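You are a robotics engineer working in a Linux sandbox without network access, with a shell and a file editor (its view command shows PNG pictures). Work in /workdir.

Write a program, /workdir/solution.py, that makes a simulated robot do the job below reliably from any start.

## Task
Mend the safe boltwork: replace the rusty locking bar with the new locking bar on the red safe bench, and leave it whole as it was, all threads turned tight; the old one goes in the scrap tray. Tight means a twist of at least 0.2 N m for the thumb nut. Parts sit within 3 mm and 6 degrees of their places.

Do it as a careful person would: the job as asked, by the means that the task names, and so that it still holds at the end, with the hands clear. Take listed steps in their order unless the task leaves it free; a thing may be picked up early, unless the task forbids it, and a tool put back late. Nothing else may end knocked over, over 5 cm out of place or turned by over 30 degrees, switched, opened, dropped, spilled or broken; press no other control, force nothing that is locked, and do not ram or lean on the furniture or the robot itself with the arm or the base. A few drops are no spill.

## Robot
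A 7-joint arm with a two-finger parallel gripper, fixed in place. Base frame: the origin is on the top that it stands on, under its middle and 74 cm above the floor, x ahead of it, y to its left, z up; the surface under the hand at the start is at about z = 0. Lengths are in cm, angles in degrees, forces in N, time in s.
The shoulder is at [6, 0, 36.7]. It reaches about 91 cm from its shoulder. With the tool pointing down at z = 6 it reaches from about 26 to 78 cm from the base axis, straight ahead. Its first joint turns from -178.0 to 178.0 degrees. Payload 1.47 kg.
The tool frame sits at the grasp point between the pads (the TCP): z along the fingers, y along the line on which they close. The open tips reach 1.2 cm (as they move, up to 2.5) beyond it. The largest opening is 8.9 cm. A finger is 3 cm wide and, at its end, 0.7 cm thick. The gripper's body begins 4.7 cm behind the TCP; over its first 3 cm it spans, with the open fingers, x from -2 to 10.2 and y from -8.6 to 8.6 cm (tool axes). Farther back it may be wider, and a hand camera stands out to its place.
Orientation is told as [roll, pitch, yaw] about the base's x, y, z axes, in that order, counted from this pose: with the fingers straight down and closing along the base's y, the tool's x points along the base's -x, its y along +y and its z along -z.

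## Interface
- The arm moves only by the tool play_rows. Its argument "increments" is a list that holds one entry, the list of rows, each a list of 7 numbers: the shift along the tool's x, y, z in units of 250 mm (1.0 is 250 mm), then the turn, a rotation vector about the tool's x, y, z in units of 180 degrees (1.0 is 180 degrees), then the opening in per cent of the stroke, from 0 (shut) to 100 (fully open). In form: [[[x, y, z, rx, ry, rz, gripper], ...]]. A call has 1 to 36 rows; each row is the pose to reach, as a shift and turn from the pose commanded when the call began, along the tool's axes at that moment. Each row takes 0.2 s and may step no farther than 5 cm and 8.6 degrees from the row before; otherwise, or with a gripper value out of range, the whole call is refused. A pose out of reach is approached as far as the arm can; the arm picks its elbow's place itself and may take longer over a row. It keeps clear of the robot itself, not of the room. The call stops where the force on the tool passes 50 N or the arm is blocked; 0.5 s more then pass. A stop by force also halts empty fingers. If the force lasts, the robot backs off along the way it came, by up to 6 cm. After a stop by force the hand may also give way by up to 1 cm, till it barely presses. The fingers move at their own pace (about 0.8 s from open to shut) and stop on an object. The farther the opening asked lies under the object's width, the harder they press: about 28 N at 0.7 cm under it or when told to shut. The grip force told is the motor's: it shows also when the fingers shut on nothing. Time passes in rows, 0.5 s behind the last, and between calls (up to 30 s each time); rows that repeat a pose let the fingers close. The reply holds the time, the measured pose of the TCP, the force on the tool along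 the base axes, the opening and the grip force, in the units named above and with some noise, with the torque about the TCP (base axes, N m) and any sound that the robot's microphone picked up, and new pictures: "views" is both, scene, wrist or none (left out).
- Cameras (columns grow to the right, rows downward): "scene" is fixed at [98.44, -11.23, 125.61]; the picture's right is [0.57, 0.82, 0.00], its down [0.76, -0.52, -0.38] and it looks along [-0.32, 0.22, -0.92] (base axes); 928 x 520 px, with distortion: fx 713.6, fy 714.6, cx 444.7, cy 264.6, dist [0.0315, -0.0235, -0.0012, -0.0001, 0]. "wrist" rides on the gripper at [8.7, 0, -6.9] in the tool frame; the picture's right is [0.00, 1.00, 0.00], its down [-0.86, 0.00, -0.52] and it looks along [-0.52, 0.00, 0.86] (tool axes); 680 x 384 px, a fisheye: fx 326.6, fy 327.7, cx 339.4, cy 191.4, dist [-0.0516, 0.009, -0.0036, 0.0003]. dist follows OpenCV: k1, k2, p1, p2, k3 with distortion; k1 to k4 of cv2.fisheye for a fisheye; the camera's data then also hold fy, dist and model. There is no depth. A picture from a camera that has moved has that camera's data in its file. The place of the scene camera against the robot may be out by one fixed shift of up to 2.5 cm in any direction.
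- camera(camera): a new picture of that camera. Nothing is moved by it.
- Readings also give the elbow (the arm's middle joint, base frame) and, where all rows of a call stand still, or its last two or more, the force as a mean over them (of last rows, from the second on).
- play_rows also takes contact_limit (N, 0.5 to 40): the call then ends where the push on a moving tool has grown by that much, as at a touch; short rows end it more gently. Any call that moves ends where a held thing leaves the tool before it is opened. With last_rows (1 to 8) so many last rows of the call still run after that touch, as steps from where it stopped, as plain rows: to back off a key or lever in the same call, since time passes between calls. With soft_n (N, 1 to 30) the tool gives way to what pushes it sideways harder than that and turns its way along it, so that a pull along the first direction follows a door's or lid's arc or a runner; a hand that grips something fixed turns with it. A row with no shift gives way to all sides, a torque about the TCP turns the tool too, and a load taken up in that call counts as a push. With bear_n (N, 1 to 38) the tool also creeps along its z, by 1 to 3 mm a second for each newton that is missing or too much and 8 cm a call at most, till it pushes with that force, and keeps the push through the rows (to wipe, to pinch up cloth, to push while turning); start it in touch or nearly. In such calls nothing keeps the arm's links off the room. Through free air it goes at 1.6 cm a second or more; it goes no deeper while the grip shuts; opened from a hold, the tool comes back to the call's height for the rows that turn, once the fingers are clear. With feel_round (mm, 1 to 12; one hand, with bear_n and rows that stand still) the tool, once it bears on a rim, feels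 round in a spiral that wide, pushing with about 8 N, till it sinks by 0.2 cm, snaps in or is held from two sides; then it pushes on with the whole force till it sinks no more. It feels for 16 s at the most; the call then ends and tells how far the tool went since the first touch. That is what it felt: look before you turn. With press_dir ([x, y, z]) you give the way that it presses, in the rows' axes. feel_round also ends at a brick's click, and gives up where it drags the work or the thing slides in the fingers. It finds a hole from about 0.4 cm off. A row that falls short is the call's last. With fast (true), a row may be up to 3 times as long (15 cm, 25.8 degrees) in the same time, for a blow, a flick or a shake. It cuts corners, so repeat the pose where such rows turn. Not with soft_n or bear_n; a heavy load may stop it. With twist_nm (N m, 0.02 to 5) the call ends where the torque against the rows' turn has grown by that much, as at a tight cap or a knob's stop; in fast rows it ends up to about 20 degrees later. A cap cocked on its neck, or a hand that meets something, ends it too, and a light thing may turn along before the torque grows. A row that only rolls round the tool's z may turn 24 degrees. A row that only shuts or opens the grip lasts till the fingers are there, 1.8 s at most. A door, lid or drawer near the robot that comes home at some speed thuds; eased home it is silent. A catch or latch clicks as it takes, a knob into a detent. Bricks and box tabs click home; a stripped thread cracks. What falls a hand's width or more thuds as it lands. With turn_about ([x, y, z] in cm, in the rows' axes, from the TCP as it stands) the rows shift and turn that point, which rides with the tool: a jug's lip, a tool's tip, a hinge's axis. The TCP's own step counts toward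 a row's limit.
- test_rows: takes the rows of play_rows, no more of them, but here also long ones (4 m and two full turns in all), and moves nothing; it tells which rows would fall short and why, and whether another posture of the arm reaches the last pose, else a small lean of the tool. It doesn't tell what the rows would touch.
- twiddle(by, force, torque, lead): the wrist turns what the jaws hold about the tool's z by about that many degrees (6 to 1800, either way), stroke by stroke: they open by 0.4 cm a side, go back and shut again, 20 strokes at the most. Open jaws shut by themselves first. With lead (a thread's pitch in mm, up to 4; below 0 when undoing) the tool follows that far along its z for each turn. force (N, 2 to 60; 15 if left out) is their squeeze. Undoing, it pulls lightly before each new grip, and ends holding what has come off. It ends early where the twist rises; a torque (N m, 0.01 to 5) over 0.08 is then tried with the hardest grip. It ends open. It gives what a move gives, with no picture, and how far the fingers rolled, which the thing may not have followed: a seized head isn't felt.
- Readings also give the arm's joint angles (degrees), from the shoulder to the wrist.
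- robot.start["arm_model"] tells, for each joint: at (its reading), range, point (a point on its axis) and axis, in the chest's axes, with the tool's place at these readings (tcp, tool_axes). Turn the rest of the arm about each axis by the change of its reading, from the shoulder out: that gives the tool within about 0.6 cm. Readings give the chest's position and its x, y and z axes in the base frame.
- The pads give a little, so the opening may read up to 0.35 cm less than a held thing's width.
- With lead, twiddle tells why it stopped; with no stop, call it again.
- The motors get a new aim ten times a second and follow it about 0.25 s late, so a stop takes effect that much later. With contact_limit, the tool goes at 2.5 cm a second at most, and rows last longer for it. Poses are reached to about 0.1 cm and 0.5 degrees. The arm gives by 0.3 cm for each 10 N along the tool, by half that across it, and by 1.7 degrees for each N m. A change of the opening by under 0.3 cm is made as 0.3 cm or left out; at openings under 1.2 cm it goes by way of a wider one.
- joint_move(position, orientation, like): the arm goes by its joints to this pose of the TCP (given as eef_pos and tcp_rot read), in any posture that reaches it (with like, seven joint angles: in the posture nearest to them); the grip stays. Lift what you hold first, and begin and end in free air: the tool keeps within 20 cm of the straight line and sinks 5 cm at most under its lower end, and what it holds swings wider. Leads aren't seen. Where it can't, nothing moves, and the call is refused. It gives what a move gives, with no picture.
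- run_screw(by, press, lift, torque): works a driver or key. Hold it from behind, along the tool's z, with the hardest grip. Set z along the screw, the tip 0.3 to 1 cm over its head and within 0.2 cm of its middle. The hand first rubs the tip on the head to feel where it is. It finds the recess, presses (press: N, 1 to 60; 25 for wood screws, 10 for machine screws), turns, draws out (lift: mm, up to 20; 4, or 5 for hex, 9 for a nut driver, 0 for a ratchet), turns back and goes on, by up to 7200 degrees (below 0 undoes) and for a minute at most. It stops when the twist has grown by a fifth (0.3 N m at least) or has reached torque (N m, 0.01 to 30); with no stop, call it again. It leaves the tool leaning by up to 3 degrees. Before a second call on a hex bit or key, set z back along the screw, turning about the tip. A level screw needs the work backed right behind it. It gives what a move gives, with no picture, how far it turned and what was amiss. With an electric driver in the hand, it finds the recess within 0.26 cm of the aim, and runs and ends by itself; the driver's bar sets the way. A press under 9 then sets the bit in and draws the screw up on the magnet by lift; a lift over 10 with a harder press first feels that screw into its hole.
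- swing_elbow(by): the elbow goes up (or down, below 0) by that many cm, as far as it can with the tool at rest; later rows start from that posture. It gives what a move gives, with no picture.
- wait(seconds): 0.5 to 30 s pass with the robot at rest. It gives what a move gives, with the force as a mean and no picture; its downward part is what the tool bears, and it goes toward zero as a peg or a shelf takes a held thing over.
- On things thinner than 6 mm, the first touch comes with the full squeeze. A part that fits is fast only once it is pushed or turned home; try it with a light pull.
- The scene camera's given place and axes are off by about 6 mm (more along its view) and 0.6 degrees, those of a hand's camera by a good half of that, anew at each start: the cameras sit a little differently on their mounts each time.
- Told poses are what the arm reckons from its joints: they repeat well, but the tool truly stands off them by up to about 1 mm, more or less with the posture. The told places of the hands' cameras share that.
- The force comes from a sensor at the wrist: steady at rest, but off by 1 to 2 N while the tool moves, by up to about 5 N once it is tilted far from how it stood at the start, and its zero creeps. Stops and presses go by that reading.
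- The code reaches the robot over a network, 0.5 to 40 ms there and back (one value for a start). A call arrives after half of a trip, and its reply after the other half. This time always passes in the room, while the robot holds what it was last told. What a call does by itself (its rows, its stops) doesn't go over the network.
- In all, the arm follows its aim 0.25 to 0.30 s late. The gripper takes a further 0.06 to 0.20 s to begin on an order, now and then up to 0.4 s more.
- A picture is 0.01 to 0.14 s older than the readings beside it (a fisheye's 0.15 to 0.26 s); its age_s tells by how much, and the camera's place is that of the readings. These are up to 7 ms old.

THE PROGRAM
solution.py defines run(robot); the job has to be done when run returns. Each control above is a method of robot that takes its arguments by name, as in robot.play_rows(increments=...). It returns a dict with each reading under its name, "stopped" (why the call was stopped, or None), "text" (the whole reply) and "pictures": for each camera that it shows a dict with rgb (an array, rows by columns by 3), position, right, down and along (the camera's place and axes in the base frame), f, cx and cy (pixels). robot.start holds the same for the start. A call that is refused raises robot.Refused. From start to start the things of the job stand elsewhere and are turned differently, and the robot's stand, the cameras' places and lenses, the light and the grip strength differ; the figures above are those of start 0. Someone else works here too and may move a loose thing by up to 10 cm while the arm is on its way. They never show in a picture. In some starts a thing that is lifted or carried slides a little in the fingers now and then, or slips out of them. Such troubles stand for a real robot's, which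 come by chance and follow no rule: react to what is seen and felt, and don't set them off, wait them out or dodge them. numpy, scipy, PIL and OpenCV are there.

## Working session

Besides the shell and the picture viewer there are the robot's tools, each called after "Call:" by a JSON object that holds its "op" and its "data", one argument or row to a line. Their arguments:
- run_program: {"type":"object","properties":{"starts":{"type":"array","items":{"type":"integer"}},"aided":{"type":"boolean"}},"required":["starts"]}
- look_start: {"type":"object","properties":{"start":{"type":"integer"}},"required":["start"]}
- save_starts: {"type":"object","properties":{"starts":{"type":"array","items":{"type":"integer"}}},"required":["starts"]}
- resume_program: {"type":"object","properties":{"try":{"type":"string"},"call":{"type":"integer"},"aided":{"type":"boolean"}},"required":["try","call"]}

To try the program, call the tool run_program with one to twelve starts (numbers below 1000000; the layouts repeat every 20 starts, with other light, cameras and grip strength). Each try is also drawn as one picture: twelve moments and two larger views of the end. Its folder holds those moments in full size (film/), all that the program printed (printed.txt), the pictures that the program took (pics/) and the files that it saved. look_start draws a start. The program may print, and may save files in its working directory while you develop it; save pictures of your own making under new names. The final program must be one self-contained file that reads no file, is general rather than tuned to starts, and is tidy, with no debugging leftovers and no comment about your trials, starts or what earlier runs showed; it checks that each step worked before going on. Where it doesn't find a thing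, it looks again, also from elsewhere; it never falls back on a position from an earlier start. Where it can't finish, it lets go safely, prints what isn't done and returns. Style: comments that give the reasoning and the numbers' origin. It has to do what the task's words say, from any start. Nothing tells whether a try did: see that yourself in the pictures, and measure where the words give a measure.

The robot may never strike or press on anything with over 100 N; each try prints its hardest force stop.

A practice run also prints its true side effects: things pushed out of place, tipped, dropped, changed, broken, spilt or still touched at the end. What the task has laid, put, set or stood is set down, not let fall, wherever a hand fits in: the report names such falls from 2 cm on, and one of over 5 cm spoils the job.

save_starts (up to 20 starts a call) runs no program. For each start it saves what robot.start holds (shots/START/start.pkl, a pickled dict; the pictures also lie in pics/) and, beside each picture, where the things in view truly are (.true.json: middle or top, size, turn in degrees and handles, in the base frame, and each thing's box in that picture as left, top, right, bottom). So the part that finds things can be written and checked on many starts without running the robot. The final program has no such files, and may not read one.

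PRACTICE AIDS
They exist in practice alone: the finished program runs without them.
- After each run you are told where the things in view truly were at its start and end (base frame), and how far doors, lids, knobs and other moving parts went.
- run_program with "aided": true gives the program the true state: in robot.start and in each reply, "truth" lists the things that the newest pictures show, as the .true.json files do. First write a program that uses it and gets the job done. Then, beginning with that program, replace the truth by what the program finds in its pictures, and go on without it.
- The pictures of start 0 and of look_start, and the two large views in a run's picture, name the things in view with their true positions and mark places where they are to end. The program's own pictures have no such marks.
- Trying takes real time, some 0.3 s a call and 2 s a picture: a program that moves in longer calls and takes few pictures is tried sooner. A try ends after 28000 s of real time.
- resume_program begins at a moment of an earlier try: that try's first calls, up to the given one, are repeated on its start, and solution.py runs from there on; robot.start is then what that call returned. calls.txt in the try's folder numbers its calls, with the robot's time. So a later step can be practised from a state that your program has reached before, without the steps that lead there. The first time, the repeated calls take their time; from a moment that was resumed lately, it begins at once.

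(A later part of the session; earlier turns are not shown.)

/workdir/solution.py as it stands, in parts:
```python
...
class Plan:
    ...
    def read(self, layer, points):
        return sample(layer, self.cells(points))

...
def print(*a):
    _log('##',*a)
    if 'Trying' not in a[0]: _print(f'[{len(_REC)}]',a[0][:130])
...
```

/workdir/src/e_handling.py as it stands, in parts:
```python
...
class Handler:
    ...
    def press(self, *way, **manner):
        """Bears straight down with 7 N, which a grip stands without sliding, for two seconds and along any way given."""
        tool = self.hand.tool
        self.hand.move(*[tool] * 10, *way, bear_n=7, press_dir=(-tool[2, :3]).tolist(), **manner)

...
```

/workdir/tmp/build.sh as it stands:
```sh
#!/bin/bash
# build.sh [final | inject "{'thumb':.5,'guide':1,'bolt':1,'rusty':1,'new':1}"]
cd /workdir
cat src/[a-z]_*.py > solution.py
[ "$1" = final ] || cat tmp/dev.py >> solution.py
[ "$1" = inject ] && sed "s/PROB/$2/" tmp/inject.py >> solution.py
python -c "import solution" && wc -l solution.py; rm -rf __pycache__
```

```bash
cd /workdir && cat src/d_planning.py | tail -n +261; cat src/f_job.py
```

```text
                if len(stances) < enough and new and possible:
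                    stances.append(stance)
        return stances

    def adopt(self, part, views, stances, least):
        """Takes the best fit near any of the stances for a part's place, if it scores enough."""
        fits = []
        for stance in stances:
            in_place = part.solid is NUT and norm((stance - part.seat)[:3, 3]) < 1
            fits += [self.refined(part, views, stance @ turn(z=yaw), lie)
                     for lie in (part.lies[:1] if in_place else part.lies) for yaw in lie.yaws]
        # A fit that began far off may not have settled yet.
        fits += [self.refined(part, views, fit.place @ inv(fit.lie.pose), fit.lie) for fit in by_cost(fits)[-3:]]
        best = max(fits, key=lambda fit: fit.merit, default=None)
        if best is None or best.score < least:
            return False
        reversed_strap = part is self.strap and best.place[:3, 0] @ part.place[:3, 0] < 0  # its two ends look alike
        part.place, part.lie = best.place @ turn(z=180 * reversed_strap), best.lie
        return True

    def confirm(self, part, views):
        """Tells whether the views plainly show a part about where it was, and updates its place."""
        return self.adopt(part, views, [part.stance], SURE)

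    def search(self, part, views, plan):
        """Tells whether the views show a part anywhere in a plan, and updates its place."""
        last = [] if part.place is None else [part.stance]
        return self.adopt(part, views, last + self.guesses(part, views, plan), LIKELY)

    def unmoved(self, part, view):
        """Whether one view, in which the fingers may hide much of it, still shows a part at its place."""
        fit = self.refined(part, [view], part.stance, part.lie)
        return fit.score > 0.5 and norm((fit.place - part.place)[:3, 3]) < 0.9

    def chart(self, views, load):
        """Notes how high things may stand where most views show neither wood nor a known thing.

        A small patch is taken for a small thing.  A large one may be the
        leaflet, which stands beside the case and rises by 2 for each 1 outward.
        """
        plan = self.plan
        points = apply(self.case, np.dstack([plan.grid, np.zeros(self.clutter.shape)]))
        shown, explained = np.zeros((2,) + self.clutter.shape)
        for view in views:
            known = view.mask(CASE, self.case, 6) | (view.colour("wood") > 0.5)
            for part in self.others(load):
                known |= view.mask(part.solid, part.place, 8)
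            pixels = view.project(points)
            shown += sample(~view.hidden, pixels)
            explained += sample(known & ~view.hidden, pixels)
        self.seen = shown > 0.5
        unknown = cv2.morphologyEx(np.uint8(explained < 0.45 * shown), cv2.MORPH_OPEN, np.ones((3, 3)))  # not stains
        patches = cv2.connectedComponents(unknown)[1]
        large = unknown * (np.bincount(patches.ravel())[patches] * plan.cell ** 2 > 60)

        def outward_sum(cells):
            total = np.cumsum(cells, 0, dtype=np.float32) * plan.cell
            return np.abs(total - total[np.argmin(np.abs(plan.ys))])

        behind = outward_sum(outward_sum(large) > 0)
        self.clutter = cv2.dilate(np.minimum(2.5 + 2 * behind, 28) * (unknown + behind > 0), np.ones((3, 3)))

    def rule_out(self, part):
        """Notes that something unseen stands under a held part."""
        under = self.plan.covered(apply(part.place, part.points))
        self.clutter = np.maximum(self.clutter, under * np.float32(part.lowest(part.place)))

    def clutter_under(self, points):
        return self.plan.read(self.clutter, points)

    def relief(self, part):
        """How high anything but this part stands, cell by cell of the plan."""
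        relief = self.clutter
        for frame, boxes in self.obstacles(part):
            for box in boxes:
                corners = apply(frame, cloud([box], 50))
                relief = np.maximum(relief, self.plan.covered(corners) * np.float32(corners[:, 2].max()))
        return relief

    def canopy(self, part):
        """How low a moving hand may come: 1.2 over the relief and 1.5 beside it, sloping off for the arm's lag."""
        canopy = cv2.dilate(self.relief(part) + 1.2, np.ones((11, 11)))
        for _ in range(18):
            canopy = np.maximum(canopy, cv2.dilate(canopy, np.ones((3, 3))) - 0.4)
        return canopy

    def gap(self, points, part):
        """The least distance from points to anything but the bench's top and the given part, up to 1."""
        clutter = self.clutter_under(points)
        gap = np.min(points[:, 2] - clutter, initial=1.0, where=clutter > 0)
        points = points[points[:, 2] < TRAVEL_HEIGHT]
        for frame, boxes in self.obstacles(part):
            low, high = np.array(boxes)[:, 0::2], np.array(boxes)[:, 1::2]
            local = apply(inv(frame), points)
            local = local[np.all((local > low.min(0) - 1) & (local < high.max(0) + 1), 1), None]
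            gap = np.min(norm(np.maximum(np.maximum(low - local, local - high), 0), axis=-1), initial=gap)
        return gap

    def awkwardness(self, tool, part, width):
        """The cost of bringing the hand down to grip a part so wide, and the opening to do it with."""
        back = tool @ shift(z=-APPROACH)
        if tilt_of(tool @ DOWN) > MOST_LEAN or not (reachable(tool) and reachable(back)):
            return np.inf, None
        shut = apply(tool, hand_points(width))
        if shut[:, 2].min() < 0 or self.gap(shut, part) <= 0:
            return np.inf, None
        way = [tool, tool @ shift(z=-1.2), tool @ shift(z=-2.4), back, shift(z=2) @ back, shift(z=4.5) @ back]

        # In the case all is known to a millimetre; loose things are known less well.
        wanted = 0.25 if tool[2, 3] > BAR_SEAT[2, 3] else 0.5

        def tightness(opening):
            points, gap = hand_points(opening), 1.0
            if apply(tool, points)[:, 2].min() < 0.04:
                return np.inf
            for frame in way:
                gap = min(gap, self.gap(apply(frame, points), part))
                if gap < 0.08:
                    return np.inf
            return 4 * max(0.0, wanted - gap)

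        cost, opening = cheapest([(0, round(width + 1.4, 1)), (0.7, round(width + 0.7, 1))], tightness)
        return cost + abs(swing_and_lean(tool)[0]) / 300, opening

    def best_goal(self, part, grip, goals):
        """The (cost, pose) to set a part down at.  The hand may stay 2 mm high, as the part is let down by touch."""
        return cheapest(goals, lambda goal: self.awkwardness(shift(z=0.2) @ goal @ grip.pose, part, grip.width)[0])

    def best_grip(self, part, goals=()):
        """A grip, in the part's frame, that suits where it lies and, if one does, also where it is to go; or None."""
        def extra_cost(grip):
            cost = self.awkwardness(part.place @ grip.pose, part, grip.width)[0]
            return cost + min(4, self.best_goal(part, grip, goals)[0]) if goals and cost < np.inf else cost

        grips = [(cost, Grip(inv(part.lie.pose) @ grip.pose, grip.width)) for cost, grip in part.lie.grips]
        return cheapest(grips, extra_cost)[1]

    def holds_for_dragging(self, part):
        """Grips in the base frame, as (cost, grip), that needn't lift: the shut fingertips
        on a part's top, or the pads, if only by their edges, round a nut in any lie."""
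        points = apply(inv(self.case) @ part.place, part.solid.points)
        middle = points[:, :2].mean(0)
        tops = [(norm(spot[:2] - middle) / 2, spot) for spot in points[::len(points) // 60]
                if spot[2] > points[norm((points - spot)[:, :2], axis=1) < 1.5, 2].max() - 0.5]
        holds = pinches(tops, range(0, 360, 30), 0, (0.01,), offsets=(1, -1), frame=self.case)
        if part.solid is not NUT:
            return holds
        # Unless it lies on its broad head, a nut may squirt away when pressed, and then mustn't get under the case.
        holds = [(cost + 10, hold) for cost, hold in holds if part.lie is part.lies[-1] or off_case(middle) > 4]
        foot = self.case @ shift(*middle, points[:, 2].min() + 0.2)
        for yaw, pitch, offset in itertools.product(range(0, 360, 15), range(-24, 25, 6), np.linspace(-2, 2, 17)):
            tips = foot @ turn(z=yaw) @ pose((offset, 0, 1.5 * np.sin(np.radians(abs(pitch)))), (0, pitch, 0))
            holds.append((abs(pitch) / 15 + offset ** 2, Grip(tips @ DOWN @ shift(z=-fingertip(2.6)), 2.6)))
        return by_cost(holds)

    def best_drag(self, part):
        """The hold and opening to drag a hemmed-in part with, and the shift that gives it most room; or None."""
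        points = apply(part.place, part.points)
        walls = self.relief(part) > part.lowest(part.place) + 0.6
        if part is self.tray:  # what lies in it goes along
            walls &= ~self.plan.covered(points)
        room = self.plan.distance_to(walls) - self.plan.distance_to(~walls)

        def crowding(aside):
            return sum(np.exp(-self.plan.read(room, points + share * aside)).mean() for share in (0.3, 0.6, 1, 1))

        def awkwardness(hold, aside=(0, 0, 0)):
            return self.awkwardness(shift(*aside) @ hold.pose, part, hold.width)

        holds = (option for option in self.holds_for_dragging(part) if awkwardness(option[1])[0] < np.inf)
        holds = list(itertools.islice(holds, 40))
        asides = [apply(turn(z=angle), (distance, 0, 0)) for angle in range(0, 360, 20) for distance in (1.5, 3)]
        for aside in sorted(asides, key=crowding)[:8]:
            hold = cheapest(holds, lambda hold: awkwardness(hold)[0] + awkwardness(hold, aside)[0])[1]
            if hold:
                return hold, min(awkwardness(hold)[1], awkwardness(hold, aside)[1]), aside
        return None

    def way_out(self, part, points):
        """Shifts that bring a gripped part out from under the case's edge, or away from its feet."""
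        if self.on_case(part.place):
            return []
        lift = 0.5 * UP
        least = min(0.3, self.gap(points + lift, part)) - 0.03
        for distance, angle in [(0, 0), *itertools.product((1.5, 3, 5, 7.5, 10), range(0, 360, 30))]:
            aside = self.case[:3, :3] @ apply(turn(z=angle), (distance, 0, 0))
            if (all(self.gap(points + aside + z * UP, part) > 0.3 for z in range(1, 9))
                    and all(self.gap(points + lift + aside * share, part) > max(least, 0)
                            for share in (0.2, 0.4, 0.6, 0.8, 1))):
                return [lift, lift + aside] if distance else []
        return []

    def parking(self, part):
        """Free places on the bench as (cost, pose): roomy, near the case and well within reach."""
        room = self.plan.distance_to((self.relief(part) > 0) | ~self.seen)
        looming = cv2.dilate(self.clutter, np.ones((75, 75)))  # within the 11 cm that the camera stands out
        stances = []
        for x, y in self.plan.grid[::5, ::5][room[::5, ::5] > 3]:
            spot = apply(self.case, (x, y, 0))
            # Along the arm, a part can be gripped with the hand leant outward as well;
            # across it, the new bar can be gripped either way round.
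            heading = bearing(spot) + 90 * (part in (self.strap, self.new_bar))
            stance = pose(spot, (0, 0, heading))
            spare = self.plan.read(room, apply(stance, part.points)).min()
            radius = norm((spot - SHOULDER)[:2])
            route = [part.seat[:3, 3], *self.way_round(part, part.seat[:3, 3], spot), spot]
            way = norm(np.diff(route, axis=0)[:, :2], axis=1).sum()
            way += 2 * self.plan.read(looming, np.linspace(spot, self.case[:3, 3])).max()
            cost = 0.6 * max(0, 5 - spare) + 0.2 * max(0, radius - 63, 38 - radius) + 0.06 * way
            if spare > 1.5:
                stances += [(cost, stance @ turn(z=yaw)) for yaw in range(0, 360, 45 if part.solid is NUT else 180)]
        attitudes = part.attitudes()
        return by_cost([(cost + more, stance @ attitude)
                        for cost, stance in by_cost(stances)[:800] for more, attitude in attitudes])

    def tray_places(self, part):
        """Poses of a bar on the tray's floor as (cost, pose); a round bar may go in rolled."""
        inner = np.array(TRAY_HALF) - TRAY_WALL
        goals = []
        for x, y, yaw in itertools.product((0, 1.2, -1.2), (0, 1.2, -1.2, 2.2, -2.2), (0, 15, -15, 30, -30)):
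            spare = np.min(inner - np.abs(apply(pose((x, y, 0), (0, 0, yaw)), part.points)[:, :2]))
            for flip, roll, pitch in itertools.product((0, 180), (0, 10, -10, 20, -20, 30, -30), (0, 8, -8, 16, -16)):
                # Leant either way, the bar or the lower finger touches the floor with the bar's middle so much higher.
                higher = max(BAR_HALF * np.sin(np.radians(abs(pitch))), 2.2 * np.sin(np.radians(abs(roll))))
                stance = pose((x, y, TRAY_FLOOR + 1 + higher), (0, 0, yaw + flip)) @ turn(y=pitch) @ turn(x=roll)
                cost = max(0, 2 - spare) + 2 * higher + (abs(roll) + abs(pitch)) / 50
                if spare > 0.6:
                    goals.append((cost, self.tray.place @ stance @ part.lie.pose))
        return by_cost(goals)

    def way_round(self, part, inner, outer):
        """Places between two others by which a nut or bar passes over the front wall,
        so that it can't fall among the works, and then keeps off the case's overhang."""
        (_, y, _), (outer_x, outer_y, _) = ends = apply(inv(self.case), [inner, outer])
        if part in (self.strap, self.carrier) or off_case(ends[0]) > 0 or off_case(ends[1]) == 0:
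            return []
        front = 9 if part.solid is NUT else 12
        corners = [(front, y, 0)] + [(front, 17 * np.sign(outer_y), 0)] * int(outer_x < 4)
        return list(apply(self.case, corners))


# ---------------------------------------------------------------- the job

LEAD = 1.25         # mm a turn: the nut rises 7 mm in 5.6 turns
THREAD_START = 0.7  # over its seat a nut rests on the thread, steadied by the stud's plain end
NUT_GRIP = 2.8      # the TCP over a nut's foot, which leaves the fingertips 3 mm over the strap
TIGHT = 0.35        # safely over the 0.2 N m asked for
SQUEEZE = 30


class Job(Handler):
    """The steps.  Each first looks or feels how things stand and returns True
    only if they are as they should be; otherwise it acts and is called again."""

    def steps(self):
        yield "finding the boltwork", self.get_bearings
        for number in (0, 1):
            yield f"taking thumb nut {number + 1} off", lambda n=number: self.take_off(self.bench.nuts[n])
        yield "taking the guide strap off", lambda: self.take_off(self.bench.strap)
        yield "taking the bolt carrier off", lambda: self.take_off(self.bench.carrier)
        yield "laying the rusty bar in the scrap tray", self.scrap_bar
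        yield "fitting the new bar", self.fit_bar
        yield "refitting the bolt carrier", lambda: self.fit_plate(self.bench.carrier)
        yield "refitting the guide strap", lambda: self.fit_plate(self.bench.strap)
        for number in (0, 1):
            yield f"tightening thumb nut {number + 1}", lambda n=number: self.fit_nut(self.bench.nuts[n])
        yield "checking that the rusty bar is still in the tray", self.scrap_bar

    def insist(self, step):
        """Repeats a step until it reports success.

        After trouble, a part left in the fingers is put down to be gripped
        afresh; if trouble goes on, something may have been moved unseen.
        """
        troubles, surveyed = 0, 1
        for _ in range(16):  # a nut that has landed upside down takes some eight rounds
            try:
                if self.hand.load:
                    self.park(self.hand.load)
                if troubles > surveyed and step != self.get_bearings:
                    surveyed = troubles
                    self.survey()
                if step():
                    return
            except Trouble as trouble:
                troubles += 1
                if troubles == 8:
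                    raise
                print(f"Trying again: {trouble}.")
        raise Trouble("a part never came to lie right")

    def take_off(self, part):
        self.locate(part)
        if self.bench.on_bench(part):
            return True
        if part.solid is NUT and self.bench.on_stud(part):
            self.run_nut(part, "come off", by=-1800, lead=-LEAD)
            self.hold(part, shift(z=NUT_GRIP) @ DOWN, 2 * NUT_RADIUS)
        else:
            self.take(part)
        self.park(part)
        return False

    def run_nut(self, nut, ending, **turning):
        """Twiddles a nut along its stud until the robot gives this reason for stopping."""
        hand = self.hand
        hand.jaws(2 * NUT_RADIUS + 1.2)

        def on_nut(swing):
            return tool_pose((*nut.seat[:2, 3], max(nut.place[2, 3], nut.seat[2, 3]) + NUT_GRIP), swing)

        self.travel(on_nut(0))
        for _ in range(6):  # a call makes about 2.5 turns
            stopped = hand.call("twiddle", force=SQUEEZE, **turning)
            hand.opening = hand.width
            if ending in stopped:
                return
            if stopped:
                raise Trouble(f"turning the thumb nut ended early: {stopped}")
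            # The strokes let the hand wander by a millimetre, so it is centred again.
            nut.place = fit_pose([hand.look()], NUT, nut.place, (0.02, 0.02, 0.5, 0.1, 0.1, 0.1), (16, 10, 6, 4, 2))
            hand.reach(on_nut(swing_and_lean(hand.tool)[0]))
        raise Trouble("the thumb nut doesn't follow the fingers")

    def scrap_bar(self):
        bench, bar = self.bench, self.bench.rusty_bar
        self.locate(bench.tray)
        self.locate(bar)
        if bench.in_tray(bar):
            return True
        self.take(bar, bench.tray_places(bar))
        for _ in range(3):
            goal = self.hover(bar, lambda: bench.tray_places(bar))
            if bench.unmoved(bench.tray, self.hand.look()) and self.lay_down(bar, goal, TRAY_FLOOR):
                return False
            self.locate(bench.tray)
        raise Trouble("the rusty bar didn't get down to the tray's floor")

    def fit_bar(self):
        """Polished steel is hard to see in the steel case, so there the bar is checked by touch."""
        bar = self.bench.new_bar
        if self.bench.over_slot(bar):
            self.lift_bar_out()
        self.lay_bar_in()
        if not bar.upright:
            self.roll_bar_upright()
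        bar.place = bar.seat
        return self.pinch_pin(7.45, 90)

    def lay_bar_in(self):
        """Lays the new bar in its slot a little forward, as its head clears the stop by only 1 mm."""
        bar = self.bench.new_bar
        self.locate(bar)
        goals = [[(0, bar.seat @ shift(x=forward) @ bar.lie.pose)] for forward in (0.3, 0.7)]
        self.take(bar, goals[0])
        for options in goals:
            if self.lower(bar, self.hover(bar, options.copy)) > 0.2:
                self.press(soft_n=2)  # the slot's edges guide the round shank in
            if bar.place[2, 3] < bar.seat[2, 3] + 0.3:
                self.let_go(bar)
                return
        raise Trouble("the new bar didn't go down into its slot")

    def lift_bar_out(self):
        """Feels for the new bar in its slot and parks it where it can be seen."""
        bar = self.bench.new_bar
        between_walls = self.fingertips_at(-3.3, 5.4)
        self.rise()
        self.hand.jaws(3.4)
        bar.place = at_height(bar.seat @ shift(x=9), 1)  # if it isn't there, it is sought in front of the slot first
        self.travel(between_walls)
        self.grip(bar, inv(between_walls) @ bar.seat @ bar.lie.pose, 2.0, wider=1.0)  # as across its head's corners
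        self.park(bar)

    def fingertips_at(self, x, z, yaw=0):
        """The upright tool with its fingertips at this point of the middle slot, closing across it at yaw 0."""
        poses = [self.bench.case @ pose((x, 0, z), (0, 0, yaw + flip)) @ DOWN @ shift(z=-fingertip(1.8))
                 for flip in (0, 180)]
        return min(poses, key=lambda tool: abs(swing_and_lean(tool)[0]))

    def pinch_pin(self, z, yaw):
        """Shuts the fingertips on the new bar's pin, which draws it to its place; tells whether it was there."""
        hand = self.hand
        self.rise()
        hand.jaws(3.6)
        self.travel(self.fingertips_at(CARRIER_SEAT[0, 3], z, yaw))
        for opening in (2.0, 1.3, 0):  # by stages, so that the pin is pushed and not struck
            hand.jaws(opening)
        found = 0.3 < hand.width < 1.1
        hand.jaws(2.0)
        self.withdraw()
        return found

    def roll_bar_upright(self):
        """Rolls a bar that lies on its side.  In the slot, unlike on the bench, the
        hand can lean by 30 degrees either way; a pinch at the pin does the rest."""
        hand, bar = self.hand, self.bench.new_bar
        upright, toward_pin = self.fingertips_at(-3.3, 5.75), bar.lie.pose[1, 2]

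        def leant(angle):
            return bar.seat @ turn(x=toward_pin * angle) @ inv(bar.seat) @ upright

        self.rise()
        hand.jaws(2.9)
        self.travel(leant(-30) @ shift(z=-APPROACH))
        hand.reach(leant(-30))
        self.grip(bar, inv(hand.tool) @ bar.place, 2.0)
        lift = shift(z=0.6)  # the head's corners sweep 0.4 below its faces
        hand.reach(lift @ leant(-30), limit=12)
        hand.move(*[lift @ leant(angle) for angle in range(-26, 31, 4)], contact_limit=12)
        hand.touch_down(1.0)
        hand.release(2.9)
        bar.place, bar.lie = bar.seat, bar.lies[0]
        self.withdraw()
        self.pinch_pin(7.9, 0)

    def put_on_pins(self, part, goals):
        """Lowers the held part over its pins or studs, feeling round for them if it lands on top."""
        for _ in range(2):
            goal = self.hover(part, goals.copy, NUT_HOVER if part.solid is NUT else HOVER)
            self.lower(part, goal)
            for manner in ({"soft_n": 2}, {"feel_round": 4}):
                if part.place[2, 3] - goal[2, 3] > 0.25:
                    self.press(**manner)
            if part.place[2, 3] - goal[2, 3] < 0.3:
                self.let_go(part)
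                return
        raise Trouble(f"the {part.name} didn't go down onto its seat")

    def fit_plate(self, plate):
        self.locate(plate)
        if self.bench.seated(plate):
            return True
        goals = [(0, plate.seat)]
        self.take(plate, goals)
        self.put_on_pins(plate, goals)
        return False

    def fit_nut(self, nut):
        self.locate(nut)
        if not self.bench.on_stud(nut):
            if not (nut.upright and self.bench.on_bench(nut)):
                self.take(nut)
                self.park(nut)
                return False
            goals = [(0, nut.seat @ pose((0, 0, THREAD_START), (0, 0, yaw))) for yaw in range(0, 360, 30)]
            self.take(nut, goals)
            self.put_on_pins(nut, goals)
            return False
        self.run_nut(nut, "torque asked for", by=1800, lead=LEAD, torque=TIGHT)
        self.withdraw()
        self.locate(nut)
        if not self.bench.seated(nut):
            raise Trouble("the thumb nut is tight before it is down")
        return True

    def stand_clear(self):
        """Lets down whatever is still held where the hand is, and lifts the hand away."""
        hand = self.hand
        if hand.load:
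            hand.touch_down(hand.tool[2, 3])
            hand.release(hand.width + 1)
        hand.move(at_height(hand.tool, max(30, hand.tool[2, 3])))


def run(robot):
    job = Job(robot)
    steps = list(job.steps())
    try:
        while steps:
            job.insist(steps[0][1])
            steps.pop(0)
        print("The boltwork is mended.")
    except Trouble as trouble:
        print(f"Stopped because {trouble}. Not done: {'; '.join(name for name, _ in steps)}.")
    try:
        job.stand_clear()
    except Trouble as trouble:
        print(f"The hand couldn't be lifted clear: {trouble}.")
```

```bash
cd /workdir && python - <<'E'
import re
p='src/e_handling.py'
s=open(p).read()
old='"""Bears straight down with 7 N, which a grip stands without sliding, for two seconds and along any way given."""'
new='"""Bears down with 7 N, which a grip stands without sliding, for two seconds and along any way given."""'
assert old in s
open(p,'w').write(s.replace(old,new))
E
tmp/build.sh final && awk 'length>120' solution.py; python -m pyflakes solution.py 2>&1 | head; python - <<'E'
import ast,re,collections
src=open('/workdir/solution.py').read()
tree=ast.parse(src)
names=set()
for n in ast.walk(tree):
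    if isinstance(n,(ast.FunctionDef,ast.ClassDef)): names.add(n.name)
    if isinstance(n,ast.Name) and isinstance(n.ctx,ast.Store): names.add(n.id)
    if isinstance(n,ast.Attribute) and isinstance(n.ctx,ast.Store): names.add(n.attr)
    if isinstance(n,ast.arg): names.add(n.arg)
cnt=collections.Counter(re.findall(r'\w+',src))
print([n for n in names if cnt[n]<2])
print(re.findall(r'(?i).*(truth|debug|pickle|open\(|imwrite|start \d).*',src))
E
free -m; df -h /workdir | tail -1; cp -r src tmp/src_026
```

```text
1867 solution.py
python3.13: No module named pyflakes
['run']
[]
               total        used        free      shared  buff/cache   available
Mem:            3984         354        3547          13         309        3630
Swap:              0           0           0
/dev/vda        252G  4.4G   77G   6% /
```

Call:
{"op": "run_program", "data": {
  "starts": [84,85,86,87,88,89,90,91,92,93]
}}

```text
start 84: the program ran to its end; ended at 1351 s after 382 calls; force stops 0; side effects: none; picture: runs/026_start84/film.png
truly, at the start (base frame, cm): locking bar middle [55.3, 20.0, 6.9], turned 45.0 degrees; locking bar middle [71.2, 22.1, 1.7], turned 100.0 degrees; locking bar middle [48.2, 27.0, 6.9], turned 45.0 degrees; bolt carrier middle [46.8, 18.6, 7.6], turned 45.0 degrees; guide strap middle [54.0, 25.8, 7.6], turned 45.0 degrees; thumb nut middle [55.8, 24.0, 8.8], turned 45.0 degrees; thumb nut middle [52.2, 27.5, 8.8], turned 45.0 degrees; rusty locking bar middle [51.8, 23.5, 6.9], turned 45.0 degrees; scrap tray top [54.6, 37.8, 0.4], turned -121.0 degrees; leaflet middle [24.5, 47.8, 13.3], turned 42.0 degrees; scrap tray middle [54.6, 37.8, 1.2], turned -121.0 degrees
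truly, at the end (base frame, cm): locking bar middle [55.3, 20.0, 6.9], turned 45.0 degrees; locking bar middle [51.8, 23.6, 6.9], turned 45.0 degrees; locking bar middle [48.2, 27.0, 6.9], turned 45.0 degrees; bolt carrier middle [46.8, 18.6, 7.6], turned 45.0 degrees; guide strap middle [54.1, 25.8, 7.6], turned 45.0 degrees; thumb nut middle [55.8, 24.0, 8.8], turned 46.0 degrees; thumb nut middle [52.2, 27.5, 8.8], turned 52.0 degrees; rusty locking bar middle [54.5, 37.8, 2.1], turned 44.0 degrees; scrap tray top [54.6, 37.8, 0.4], turned -121.0 degrees; scrap tray middle [54.6, 37.8, 1.2], turned -121.0 degrees; leaflet middle [24.5, 47.8, 13.3], turned 42.0 degrees; motor block middle [77.8, 14.2, 1.1], turned 31.0 degrees
Trying again: the thumb nut has left the fingers.
Trying again: the guide strap has left the fingers.
The boltwork is mended.

start 85: the program ran to its end; ended at 1532 s after 380 calls; force stops 0; side effects: none; picture: runs/026_start85/film.png
truly, at the start (base frame, cm): locking bar middle [48.2, -19.9, 6.9], turned -45.0 degrees; locking bar middle [53.2, -35.8, 2.0], turned 51.0 degrees; locking bar middle [55.3, -12.9, 6.9], turned -45.0 degrees; bolt carrier middle [46.8, -11.5, 7.6], turned -45.0 degrees; guide strap middle [54.0, -18.7, 7.6], turned -45.0 degrees; thumb nut middle [52.3, -20.4, 8.8], turned -45.0 degrees; thumb nut middle [55.8, -16.9, 8.8], turned -45.0 degrees; rusty locking bar middle [51.8, -16.4, 6.9], turned -45.0 degrees; scrap tray top [68.3, -19.2, 0.4], turned -151.0 degrees; scrap tray middle [68.3, -19.2, 1.2], turned -151.0 degrees; motor block middle [42.4, -42.4, 1.1], turned -59.0 degrees
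truly, at the end (base frame, cm): locking bar middle [48.2, -19.9, 6.9], turned -45.0 degrees; locking bar middle [51.8, -16.3, 6.9], turned -45.0 degrees; locking bar middle [55.3, -12.9, 6.9], turned -45.0 degrees; bolt carrier middle [46.9, -11.4, 7.6], turned -45.0 degrees; guide strap middle [54.1, -18.6, 7.6], turned -45.0 degrees; thumb nut middle [52.3, -20.4, 8.8], turned -62.0 degrees; thumb nut middle [55.8, -16.9, 8.8], turned 156.0 degrees; rusty locking bar middle [68.3, -19.2, 2.1], turned 13.0 degrees; scrap tray top [68.3, -19.2, 0.4], turned -151.0 degrees; scrap tray middle [68.3, -19.2, 1.2], turned -151.0 degrees; leaflet middle [79.2, 8.5, 13.3], turned -48.0 degrees
Trying again: the bolt carrier is no longer where it was.
The boltwork is mended.

start 86: the program ran to its end; ended at 1480 s after 362 calls; force stops 0; side effects: none; picture: runs/026_start86/film.png
truly, at the start (base frame, cm): locking bar middle [30.0, 48.2, 6.9], turned 90.0 degrees; locking bar middle [36.3, 41.1, 1.7], turned -80.0 degrees; locking bar middle [20.0, 48.2, 6.9], turned 90.0 degrees; bolt carrier middle [25.0, 41.3, 7.6], turned 90.0 degrees; guide strap middle [25.0, 51.4, 7.6], turned 90.0 degrees; thumb nut middle [27.5, 51.4, 8.8], turned 90.0 degrees; thumb nut middle [22.5, 51.4, 8.8], turned 90.0 degrees; rusty locking bar middle [25.0, 48.2, 6.9], turned 90.0 degrees; scrap tray top [18.2, 66.4, 0.4], turned 156.0 degrees; leaflet middle [-8.1, 50.8, 13.3], turned 91.0 degrees; scrap tray middle [18.2, 66.4, 1.2], turned 156.0 degrees
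truly, at the end (base frame, cm): locking bar middle [30.0, 48.2, 6.9], turned 90.0 degrees; locking bar middle [25.0, 48.2, 6.9], turned 89.0 degrees; locking bar middle [20.0, 48.2, 6.9], turned 90.0 degrees; bolt carrier middle [24.9, 41.3, 7.6], turned 90.0 degrees; guide strap middle [25.1, 51.4, 7.6], turned 90.0 degrees; thumb nut middle [27.5, 51.4, 8.8], turned -123.0 degrees; thumb nut middle [22.5, 51.4, 8.8], turned 67.0 degrees; rusty locking bar middle [18.2, 66.3, 2.1], turned 140.0 degrees; scrap tray top [18.2, 66.4, 0.4], turned 156.0 degrees; scrap tray middle [18.2, 66.4, 1.2], turned 156.0 degrees; leaflet middle [-8.1, 50.8, 13.3], turned 91.0 degrees; motor block middle [50.0, 60.0, 1.1], turned 76.0 degrees
The boltwork is mended.

start 87: the simulator could not run this start; take another

start 88: the program ran to its end; ended at 1311 s after 351 calls; force stops 0; side effects: none; picture: runs/026_start88/film.png
truly, at the start (base frame, cm): locking bar middle [34.1, 41.2, 6.9], turned 45.0 degrees; locking bar middle [46.6, 42.7, 1.7], turned 71.0 degrees; locking bar middle [27.0, 48.2, 6.9], turned 45.0 degrees; bolt carrier middle [25.6, 39.8, 7.6], turned 45.0 degrees; guide strap middle [32.8, 47.0, 7.6], turned 45.0 degrees; thumb nut middle [34.6, 45.2, 8.8], turned 45.0 degrees; thumb nut middle [31.0, 48.7, 8.8], turned 45.0 degrees; rusty locking bar middle [30.5, 44.7, 6.9], turned 45.0 degrees; scrap tray top [38.1, 60.3, 0.4], turned -101.0 degrees
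truly, at the end (base frame, cm): locking bar middle [34.1, 41.2, 6.9], turned 45.0 degrees; locking bar middle [30.6, 44.7, 6.9], turned 45.0 degrees; locking bar middle [27.0, 48.2, 6.9], turned 45.0 degrees; bolt carrier middle [25.7, 39.8, 7.6], turned 45.0 degrees; guide strap middle [32.7, 47.0, 7.6], turned 45.0 degrees; thumb nut middle [34.6, 45.2, 8.8], turned 30.0 degrees; thumb nut middle [31.0, 48.7, 8.8], turned 36.0 degrees; rusty locking bar middle [38.1, 60.3, 2.1], turned 65.0 degrees; scrap tray top [38.1, 60.3, 0.4], turned -101.0 degrees; scrap tray middle [38.1, 60.3, 1.2], turned -101.0 degrees; leaflet middle [12.8, 76.2, 13.3], turned 47.0 degrees; motor block middle [56.6, 35.4, 1.1], turned 31.0 degrees
Trying again: the guide strap has left the fingers.
The boltwork is mended.

start 89: the program ran to its end; ended at 1285 s after 358 calls; force stops 0; side effects: none; picture: runs/026_start89/film.png
truly, at the start (base frame, cm): locking bar middle [53.2, 15.0, 6.9], turned 0.0 degrees; locking bar middle [51.8, 33.9, 1.7], turned 151.0 degrees; locking bar middle [53.2, 25.0, 6.9], turned 0.0 degrees; bolt carrier middle [46.3, 20.0, 7.6], turned 0.0 degrees; guide strap middle [56.4, 20.0, 7.6], turned 0.0 degrees; thumb nut middle [56.4, 17.5, 8.8], turned 0.0 degrees; thumb nut middle [56.4, 22.5, 8.8], turned 0.0 degrees; rusty locking bar middle [53.2, 20.0, 6.9], turned 0.0 degrees; scrap tray top [72.7, 23.4, 0.4], turned -160.0 degrees
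truly, at the end (base frame, cm): locking bar middle [53.2, 15.0, 6.9], turned 0.0 degrees; locking bar middle [53.2, 20.0, 6.9], turned 1.0 degrees; locking bar middle [53.2, 25.0, 6.9], turned 0.0 degrees; bolt carrier middle [46.3, 20.0, 7.6], turned 0.0 degrees; guide strap middle [56.3, 20.0, 7.6], turned 0.0 degrees; thumb nut middle [56.4, 17.5, 8.8], turned 179.0 degrees; thumb nut middle [56.4, 22.5, 8.8], turned 173.0 degrees; rusty locking bar middle [72.6, 23.4, 2.1], turned 20.0 degrees; scrap tray top [72.7, 23.4, 0.4], turned -160.0 degrees; scrap tray middle [72.7, 23.4, 1.2], turned -160.0 degrees; motor block middle [65.0, -5.0, 1.1], turned -14.0 degrees; leaflet middle [46.7, 52.4, 13.3], turned 3.0 degrees
The boltwork is mended.

start 90: the program ran to its end; ended at 1374 s after 395 calls; force stops 0; side effects: none; picture: runs/026_start90/film.png
truly, at the start (base frame, cm): locking bar middle [58.8, 16.4, 6.9], turned 45.0 degrees; locking bar middle [74.2, 29.2, 2.2], turned 180.0 degrees; locking bar middle [51.8, 23.5, 6.9], turned 45.0 degrees; bolt carrier middle [50.4, 15.0, 7.6], turned 45.0 degrees; guide strap middle [57.5, 22.2, 7.6], turned 45.0 degrees; thumb nut middle [59.3, 20.5, 8.8], turned 45.0 degrees; thumb nut middle [55.8, 24.0, 8.8], turned 45.0 degrees; rusty locking bar middle [55.3, 20.0, 6.9], turned 45.0 degrees; scrap tray top [59.8, 37.0, 0.4], turned 108.0 degrees; leaflet middle [34.3, 48.0, 13.3], turned 41.0 degrees
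truly, at the end (base frame, cm): locking bar middle [58.8, 16.4, 6.9], turned 45.0 degrees; locking bar middle [55.3, 19.9, 6.9], turned 46.0 degrees; locking bar middle [51.8, 23.5, 6.9], turned 45.0 degrees; bolt carrier middle [50.4, 15.0, 7.6], turned 45.0 degrees; guide strap middle [57.5, 22.2, 7.6], turned 45.0 degrees; thumb nut middle [59.3, 20.5, 8.8], turned -149.0 degrees; thumb nut middle [55.8, 24.0, 8.8], turned 7.0 degrees; rusty locking bar middle [59.9, 36.9, 2.1], turned 93.0 degrees; scrap tray top [59.8, 37.0, 0.4], turned 108.0 degrees; scrap tray middle [59.8, 37.0, 1.2], turned 108.0 degrees; leaflet middle [34.3, 48.0, 13.3], turned 41.0 degrees; motor block middle [81.3, 10.6, 1.1], turned 31.0 degrees
Trying again: the guide strap has left the fingers.
Trying again: the thumb nut is no longer where it was.
The boltwork is mended.

start 91: the program ran to its end; ended at 1338 s after 354 calls; force stops 0; side effects: none; picture: runs/026_start91/film.png
truly, at the start (base frame, cm): locking bar middle [62.4, 12.9, 6.9], turned 45.0 degrees; locking bar middle [78.4, 14.6, 1.7], turned -157.0 degrees; locking bar middle [55.3, 20.0, 6.9], turned 45.0 degrees; bolt carrier middle [53.9, 11.5, 7.6], turned 45.0 degrees; guide strap middle [61.1, 18.7, 7.6], turned 45.0 degrees; thumb nut middle [62.9, 16.9, 8.8], turned 45.0 degrees; thumb nut middle [59.3, 20.5, 8.8], turned 45.0 degrees; rusty locking bar middle [58.8, 16.4, 6.9], turned 45.0 degrees; scrap tray top [62.2, 31.7, 0.4], turned -177.0 degrees
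truly, at the end (base frame, cm): locking bar middle [62.4, 12.9, 6.9], turned 45.0 degrees; locking bar middle [58.8, 16.4, 6.9], turned 45.0 degrees; locking bar middle [55.3, 20.0, 6.9], turned 45.0 degrees; bolt carrier middle [54.0, 11.5, 7.6], turned 45.0 degrees; guide strap middle [61.1, 18.6, 7.6], turned 45.0 degrees; thumb nut middle [62.9, 16.9, 8.8], turned 31.0 degrees; thumb nut middle [59.3, 20.5, 8.8], turned 170.0 degrees; rusty locking bar middle [62.2, 31.7, 2.1], turned 18.0 degrees; scrap tray top [62.2, 31.7, 0.4], turned -177.0 degrees; scrap tray middle [62.2, 31.7, 1.2], turned -177.0 degrees; leaflet middle [31.6, 38.0, 13.3], turned 52.0 degrees; motor block middle [84.8, 7.1, 1.1], turned 31.0 degrees
The boltwork is mended.

start 92: the program ran to its end; ended at 1343 s after 378 calls; force stops 0; side effects: none; picture: runs/026_start92/film.png
truly, at the start (base frame, cm): locking bar middle [25.0, 53.2, 6.9], turned 90.0 degrees; locking bar middle [34.3, 76.7, 1.7], turned 76.0 degrees; locking bar middle [15.0, 53.2, 6.9], turned 90.0 degrees; bolt carrier middle [20.0, 46.3, 7.6], turned 90.0 degrees; guide strap middle [20.0, 56.4, 7.6], turned 90.0 degrees; thumb nut middle [22.5, 56.4, 8.8], turned 90.0 degrees; thumb nut middle [17.5, 56.4, 8.8], turned 90.0 degrees; rusty locking bar middle [20.0, 53.2, 6.9], turned 90.0 degrees; scrap tray top [9.4, 69.2, 0.4], turned -21.0 degrees; scrap tray middle [9.4, 69.2, 1.2], turned -21.0 degrees
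truly, at the end (base frame, cm): locking bar middle [25.0, 53.2, 6.9], turned 90.0 degrees; locking bar middle [19.9, 53.2, 6.9], turned 90.0 degrees; locking bar middle [15.0, 53.2, 6.9], turned 90.0 degrees; bolt carrier middle [20.0, 46.3, 7.6], turned 90.0 degrees; guide strap middle [20.0, 56.4, 7.6], turned 90.0 degrees; thumb nut middle [22.5, 56.4, 8.8], turned 59.0 degrees; thumb nut middle [17.5, 56.4, 8.8], turned -84.0 degrees; rusty locking bar middle [9.4, 69.3, 2.1], turned 144.0 degrees; scrap tray top [9.4, 69.2, 0.4], turned -21.0 degrees; scrap tray middle [9.4, 69.2, 1.2], turned -21.0 degrees; leaflet middle [-13.7, 65.5, 13.3], turned 94.0 degrees
Trying again: the thumb nut has left the fingers.
The boltwork is mended.

start 93: the program ran to its end; ended at 1442 s after 421 calls; force stops 0; side effects: none; picture: runs/026_start93/film.png
truly, at the start (base frame, cm): locking bar middle [58.8, 16.4, 6.9], turned 45.0 degrees; locking bar middle [65.4, 9.2, 1.7], turned -3.0 degrees; locking bar middle [51.8, 23.5, 6.9], turned 45.0 degrees; bolt carrier middle [50.4, 15.0, 7.6], turned 45.0 degrees; guide strap middle [57.5, 22.2, 7.6], turned 45.0 degrees; thumb nut middle [59.3, 20.5, 8.8], turned 45.0 degrees; thumb nut middle [55.8, 24.0, 8.8], turned 45.0 degrees; rusty locking bar middle [55.3, 20.0, 6.9], turned 45.0 degrees; scrap tray top [62.0, 35.0, 0.4], turned -19.0 degrees; leaflet middle [37.6, 48.4, 13.3], turned 38.0 degrees; scrap tray middle [62.0, 35.0, 1.2], turned -19.0 degrees
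truly, at the end (base frame, cm): locking bar middle [58.8, 16.4, 6.9], turned 45.0 degrees; locking bar middle [55.3, 20.0, 6.9], turned 45.0 degrees; locking bar middle [51.7, 23.5, 6.9], turned 45.0 degrees; bolt carrier middle [50.4, 15.1, 7.6], turned 45.0 degrees; guide strap middle [57.6, 22.2, 7.6], turned 45.0 degrees; thumb nut middle [59.3, 20.5, 8.8], turned 13.0 degrees; thumb nut middle [55.8, 24.0, 8.8], turned 39.0 degrees; rusty locking bar middle [62.0, 35.1, 2.1], turned -3.0 degrees; scrap tray top [62.0, 35.0, 0.4], turned -19.0 degrees; scrap tray middle [62.0, 35.0, 1.2], turned -19.0 degrees; leaflet middle [37.6, 48.4, 13.3], turned 38.0 degrees; motor block middle [81.3, 10.6, 1.1], turned 31.0 degrees
Trying again: the guide strap has left the fingers.
Trying again: the guide strap has left the fingers.
Trying again: the bolt carrier has left the fingers.
The boltwork is mended.
```

```bash
cd /workdir; ls runs/026_start84 runs/026_start84/film; cat runs/026_start84/printed.txt; grep -c . runs/026_start84/calls.txt; grep twiddle runs/026_start84/calls.txt | cut -c1-260; cat src/[a-z]_*.py | cmp - solution.py && echo same
```

```text
runs/026_start84:
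calls.txt
film
film.png
pics
printed.txt
solution.py

runs/026_start84/film:
00_0s.png
01_15s.png
02_38s.png
03_62s.png
04_250s.png
05_315s.png
06_505s.png
07_627s.png
08_737s.png
09_863s.png
10_1135s.png
11_1351s.png
Trying again: the thumb nut has left the fingers.
Trying again: the guide strap has left the fingers.
The boltwork is mended.
382
37 127.8 s twiddle
40 203.2 s twiddle
43 250.0 s twiddle
74 382.4 s twiddle
77 457.8 s twiddle
80 504.6 s twiddle
321 1015.0 s twiddle
324 1077.9 s twiddle
327 1104.5 s twiddle
362 1230.4 s twiddle
365 1293.3 s twiddle
368 1328.5 s twiddle
same
```

View /workdir/runs/026_start93/film.png

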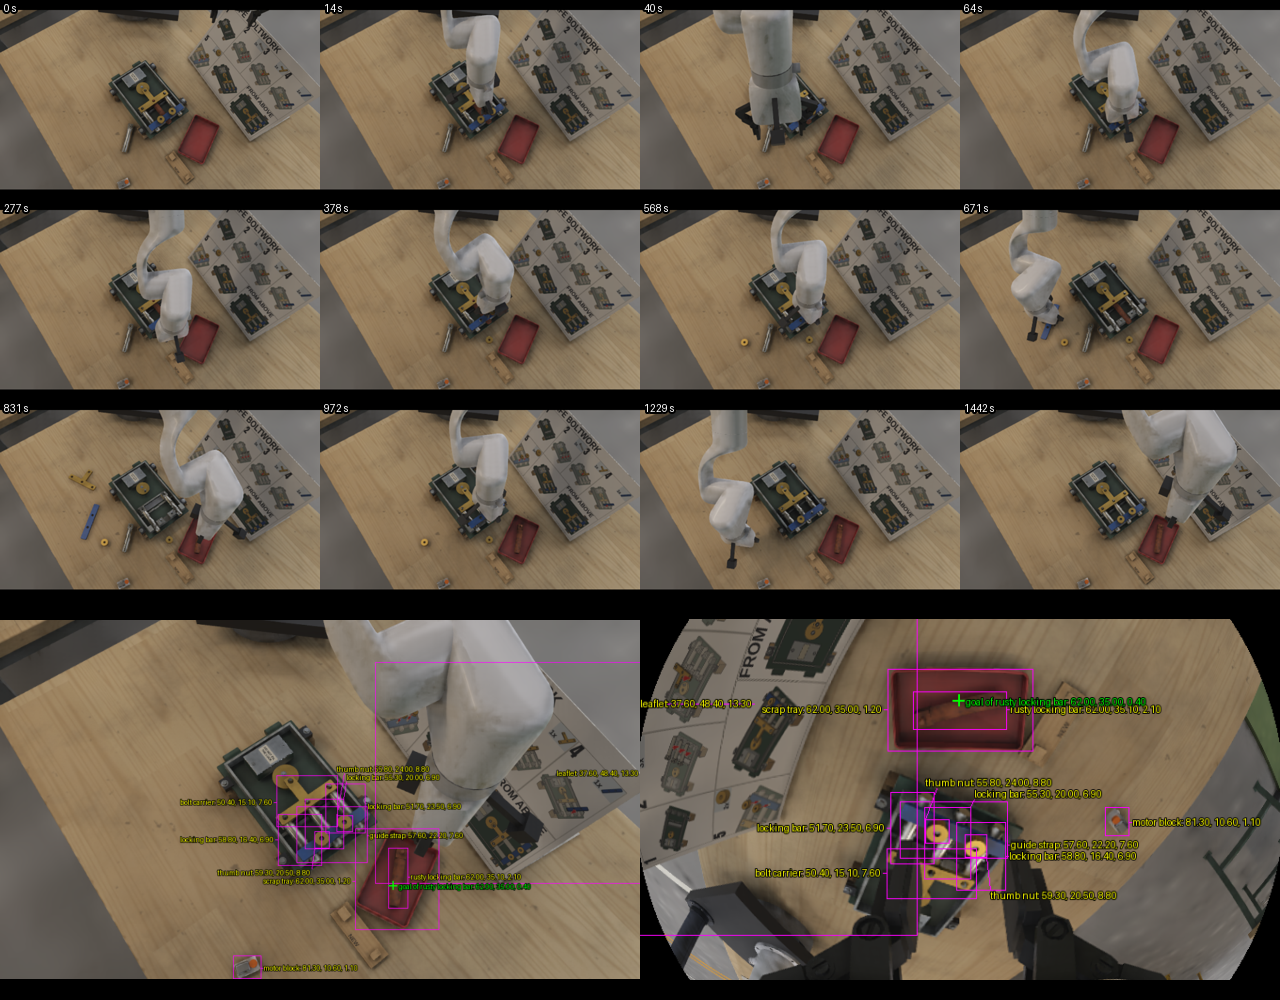

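```bash
cd /workdir && ls runs/026_start93/pics | head -5; ls runs/026_start93/pics | wc -l; sed -n 85,175p runs/026_start93/calls.txt | cut -c1-120 | paste - - - | column -t | cut -c1-200; cat tmp/dev.py | head -120; cat tmp/drops.py
```

```text
000_scene.json
000_scene.png
000_wrist.json
000_wrist.png
002_scene.json
228


# ---- dev hooks
import pickle as _pk, time as _time, traceback as _tb
np.set_printoptions(precision=2, suppress=True, linewidth=200)
_LOG=[];_REC=[];_S={}
_OFF={'thumb nut':(0,0,-.8),'guide strap':(0,0,-.35),'bolt carrier':(2.55,0,-.35),'locking bar':(0,0,-.65),'rusty locking bar':(0,0,-.65),'scrap tray':(0,0,-1.2)}
_print=print
def _log(*a):
    s=f"[{len(_REC)} {_S.get('t',0):.0f}] "+' '.join(str(round(float(x),2)) if isinstance(x,(float,np.floating)) else str(x) for x in a);_LOG.append(s)
    if _S.get('echo'): _print(s)
def print(*a):
    _log('##',*a)
    if 'Trying' not in a[0]: _print(f'[{len(_REC)}]',a[0][:130])
class _Robot:
    def __init__(s,r): s.r=r;s.start=r.start;s.Refused=r.Refused
    def __getattr__(s,n):
        def f(**k):
            try: o=getattr(s.r,n)(**k)
            except s.r.Refused as e:
                _REC.append((n,k,str(e)));raise
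            d=dict(o);d['pictures']={c:dict(p,rgb=cv2.imencode('.png',np.asarray(p['rgb'],np.uint8))[1]) for c,p in (o.get('pictures') or {}).items()};_REC.append((n,k,d))
            if 'time_s' in o:_S['t']=o['time_s']
            if o.get('pictures'):_S['truth']=o.get('truth')
            st=o.get('stopped')
            if n=='twiddle': _log('twiddle',o.get('fingers rolled'),o['eef_pos'][2],o['width'],st)
            elif st and 'changed by as much' not in st: _log('STOP',n,st.split(';')[0],o.get('width'),o.get('eef_pos'))
            if 'heard' in o['text']: _log('HEARD',o.get('heard'))
            if 'out of reach' in o['text'] and n!='swing_elbow': _log('OUT OF REACH')
            return o
        return f
def _cf(b,T):
    e=inv(b.case)@T;return np.r_[e[:3,3],yaw_of(e),tilt_of(e)].round(1)
def _err(part):
    n=part.name.replace('new ','');c=apply(part.place,-np.array(_OFF[n]))
    T=[t for t in _S.get('truth') or [] if t['name']==n and 'centre' in t]
    if not T: return ''
    t=min(T,key=lambda t:norm(t['centre']-c));m=2 if n in('scrap tray',) else 1
    return f"err {(c-t['centre']).round(2)} yaw {wrap(m*(yaw_of(part.place)-t['yaw']))/m:.0f} truetilt {t['tilt']}"
def _wrap(cls,name,after):
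    f=getattr(cls,name)
    def g(s,*a,**k):
        t=_time.time();r=f(s,*a,**k);_S['dt']=round(_time.time()-t,1);after(s,r,*a);return r
    setattr(cls,name,g)
_wrap(Bench,'refined',lambda s,r,p,v,g,l:(_S.setdefault('sc',[]).append((round(r.merit,2),round(r.score,2),[l is x for x in p.lies].index(True))),len(v)==1 and _log(' check',p.name,_S.pop('sc')[0][1],norm((r.place-p.place)[:3,3]))))
def _tops():
    sc=sorted(_S.pop('sc',[]))[::-1];return ' '.join('%.2f(%.2f)/%d'%x for i,x in enumerate(sc) if x[2] not in [y[2] for y in sc[:i]])
_wrap(Bench,'adopt',lambda s,r,p,v,*a:_log({2:' see',4:' survey',5:' seek'}.get(len(v)),p.name,r,_tops(),*((_cf(s,p.place),_err(p)) if r else ()),_S['dt']))
_wrap(Bench,'best_grip',lambda s,r,p,*g:r and _log(' grip',p.name,r.width,r.pose[:3,3].round(1),'lean',round(tilt_of(p.place@r.pose@DOWN)),np.array(s.awkwardness(p.place@r.pose,p,r.width)),_S['dt']))
_wrap(Handler,'hold',lambda s,r,p,*a:setattr(p,'gripped',p.held))
_wrap(Bench,'way_out',lambda s,r,*a:r and _log(' way out',r[-1]))
_wrap(Handler,'measure_grip',lambda s,r,p:_log(' held',p.name,'SLID' if r else '',(p.held-p.gripped)[:3,3],'turn',rotvec_of(p.held@inv(p.gripped))[1],_err(p)))
_wrap(Handler,'lower',lambda s,r,p,g:_log(' lower',p.name,r,_cf(s.bench,g)))
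_wrap(Hand,'unfold',lambda s,r,*a:_log(' unfold',np.round(s.reading['joint angles'])))
_wrap(Handler,'press',lambda s,r,*a:_log(' pressed',_cf(s.bench,s.hand.load.place if s.hand.load else s.hand.tool@shift(z=fingertip(0))),s.hand.reading['ft_force']))
_wrap(Bench,'best_drag',lambda s,r,p:_log(' DRAG',p.name,*((_cf(s,r[0].pose@shift(z=fingertip(0))@DOWN),r[0].width,r[1],(r[2]@s.case[:3,:3]).round(1)) if r else (None,)),_S['dt']))
_wrap(Job,'pinch_pin',lambda s,r,*a:_log(' pinch',a,r))
_STATES={}
def _state(job):
    b,h=job.bench,job.hand
    return dict(case=b.case,corr=h.correction,wood=h.wood,clutter=b.clutter.astype('f2'),seen=b.seen,places=[(p.place,[p.lie is x for x in p.lies].index(True)) for p in b.parts])
def _restore(job,s):
    b=job.bench=Bench(s['case']);job.hand.correction,job.hand.wood=s['corr'],s['wood'];b.clutter,b.seen=s['clutter'].astype('f4'),s['seen']
    for p,(pl,k) in zip(b.parts,s['places']): p.place,p.lie=pl,p.lies[k]
_steps=Job.steps
def _stepsd(job):
    for i,(n,f) in enumerate(_steps(job)):
        def g(f=f,i=i):
            if i and i not in _STATES: _STATES[i]=(len(_REC),_state(job))
            return f()
        yield n,(g if i else f)
Job.steps=_stepsd
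_run=run
def run(robot):
    try: _run(_Robot(robot))
    except Exception: _print(_tb.format_exc()[-1500:]);_LOG.append(_tb.format_exc())
    open('log.txt','w').write('\n'.join(_LOG)+'\n')
    _b=_pk.dumps(({k:v for k,v in robot.start.items() if k!='pictures'},_REC))
    for i in range(0,len(_b),35000000): open(f'rec.{i//35000000}','wb').write(_b[i:i+35000000])
    _pk.dump(_STATES,open('states.pkl','wb'))
import sys,glob,re
for f in sorted(glob.glob('/workdir/runs/'+sys.argv[1]+'/log.txt')):
    print(f.split('/')[-2]);L=open(f).read().split('\n');last=None
    for i,l in enumerate(L):
        m=re.search(r'INJECT (.*?) \[',l)
        if m:
            s=[x for x in L[i+1:i+14] if 'True' in x and (' see '+m[1] in x or ' survey '+m[1] in x or ' seek '+m[1] in x)][:1]
            s=re.sub(r'.*'+m[1],'',s[0]) if s else ''
            s=re.sub(r'(/\d) \S+/\d( \S+/\d)?',r'\1',s)
            print(re.sub(' +',' ',l.replace('INJECT','')+' ->'+s).replace('truetilt','tt').replace('locking ','').replace('True ','')[:150])
        elif ('##' in l and 'left the fingers' not in l) or 'STOP' in l or 'SLID' in l:
            t=l.split('] ',1)[1]
            if t!=last: print('     ',l[:110].replace('Trying again:',''))
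            last=tbash: column: command not found
```

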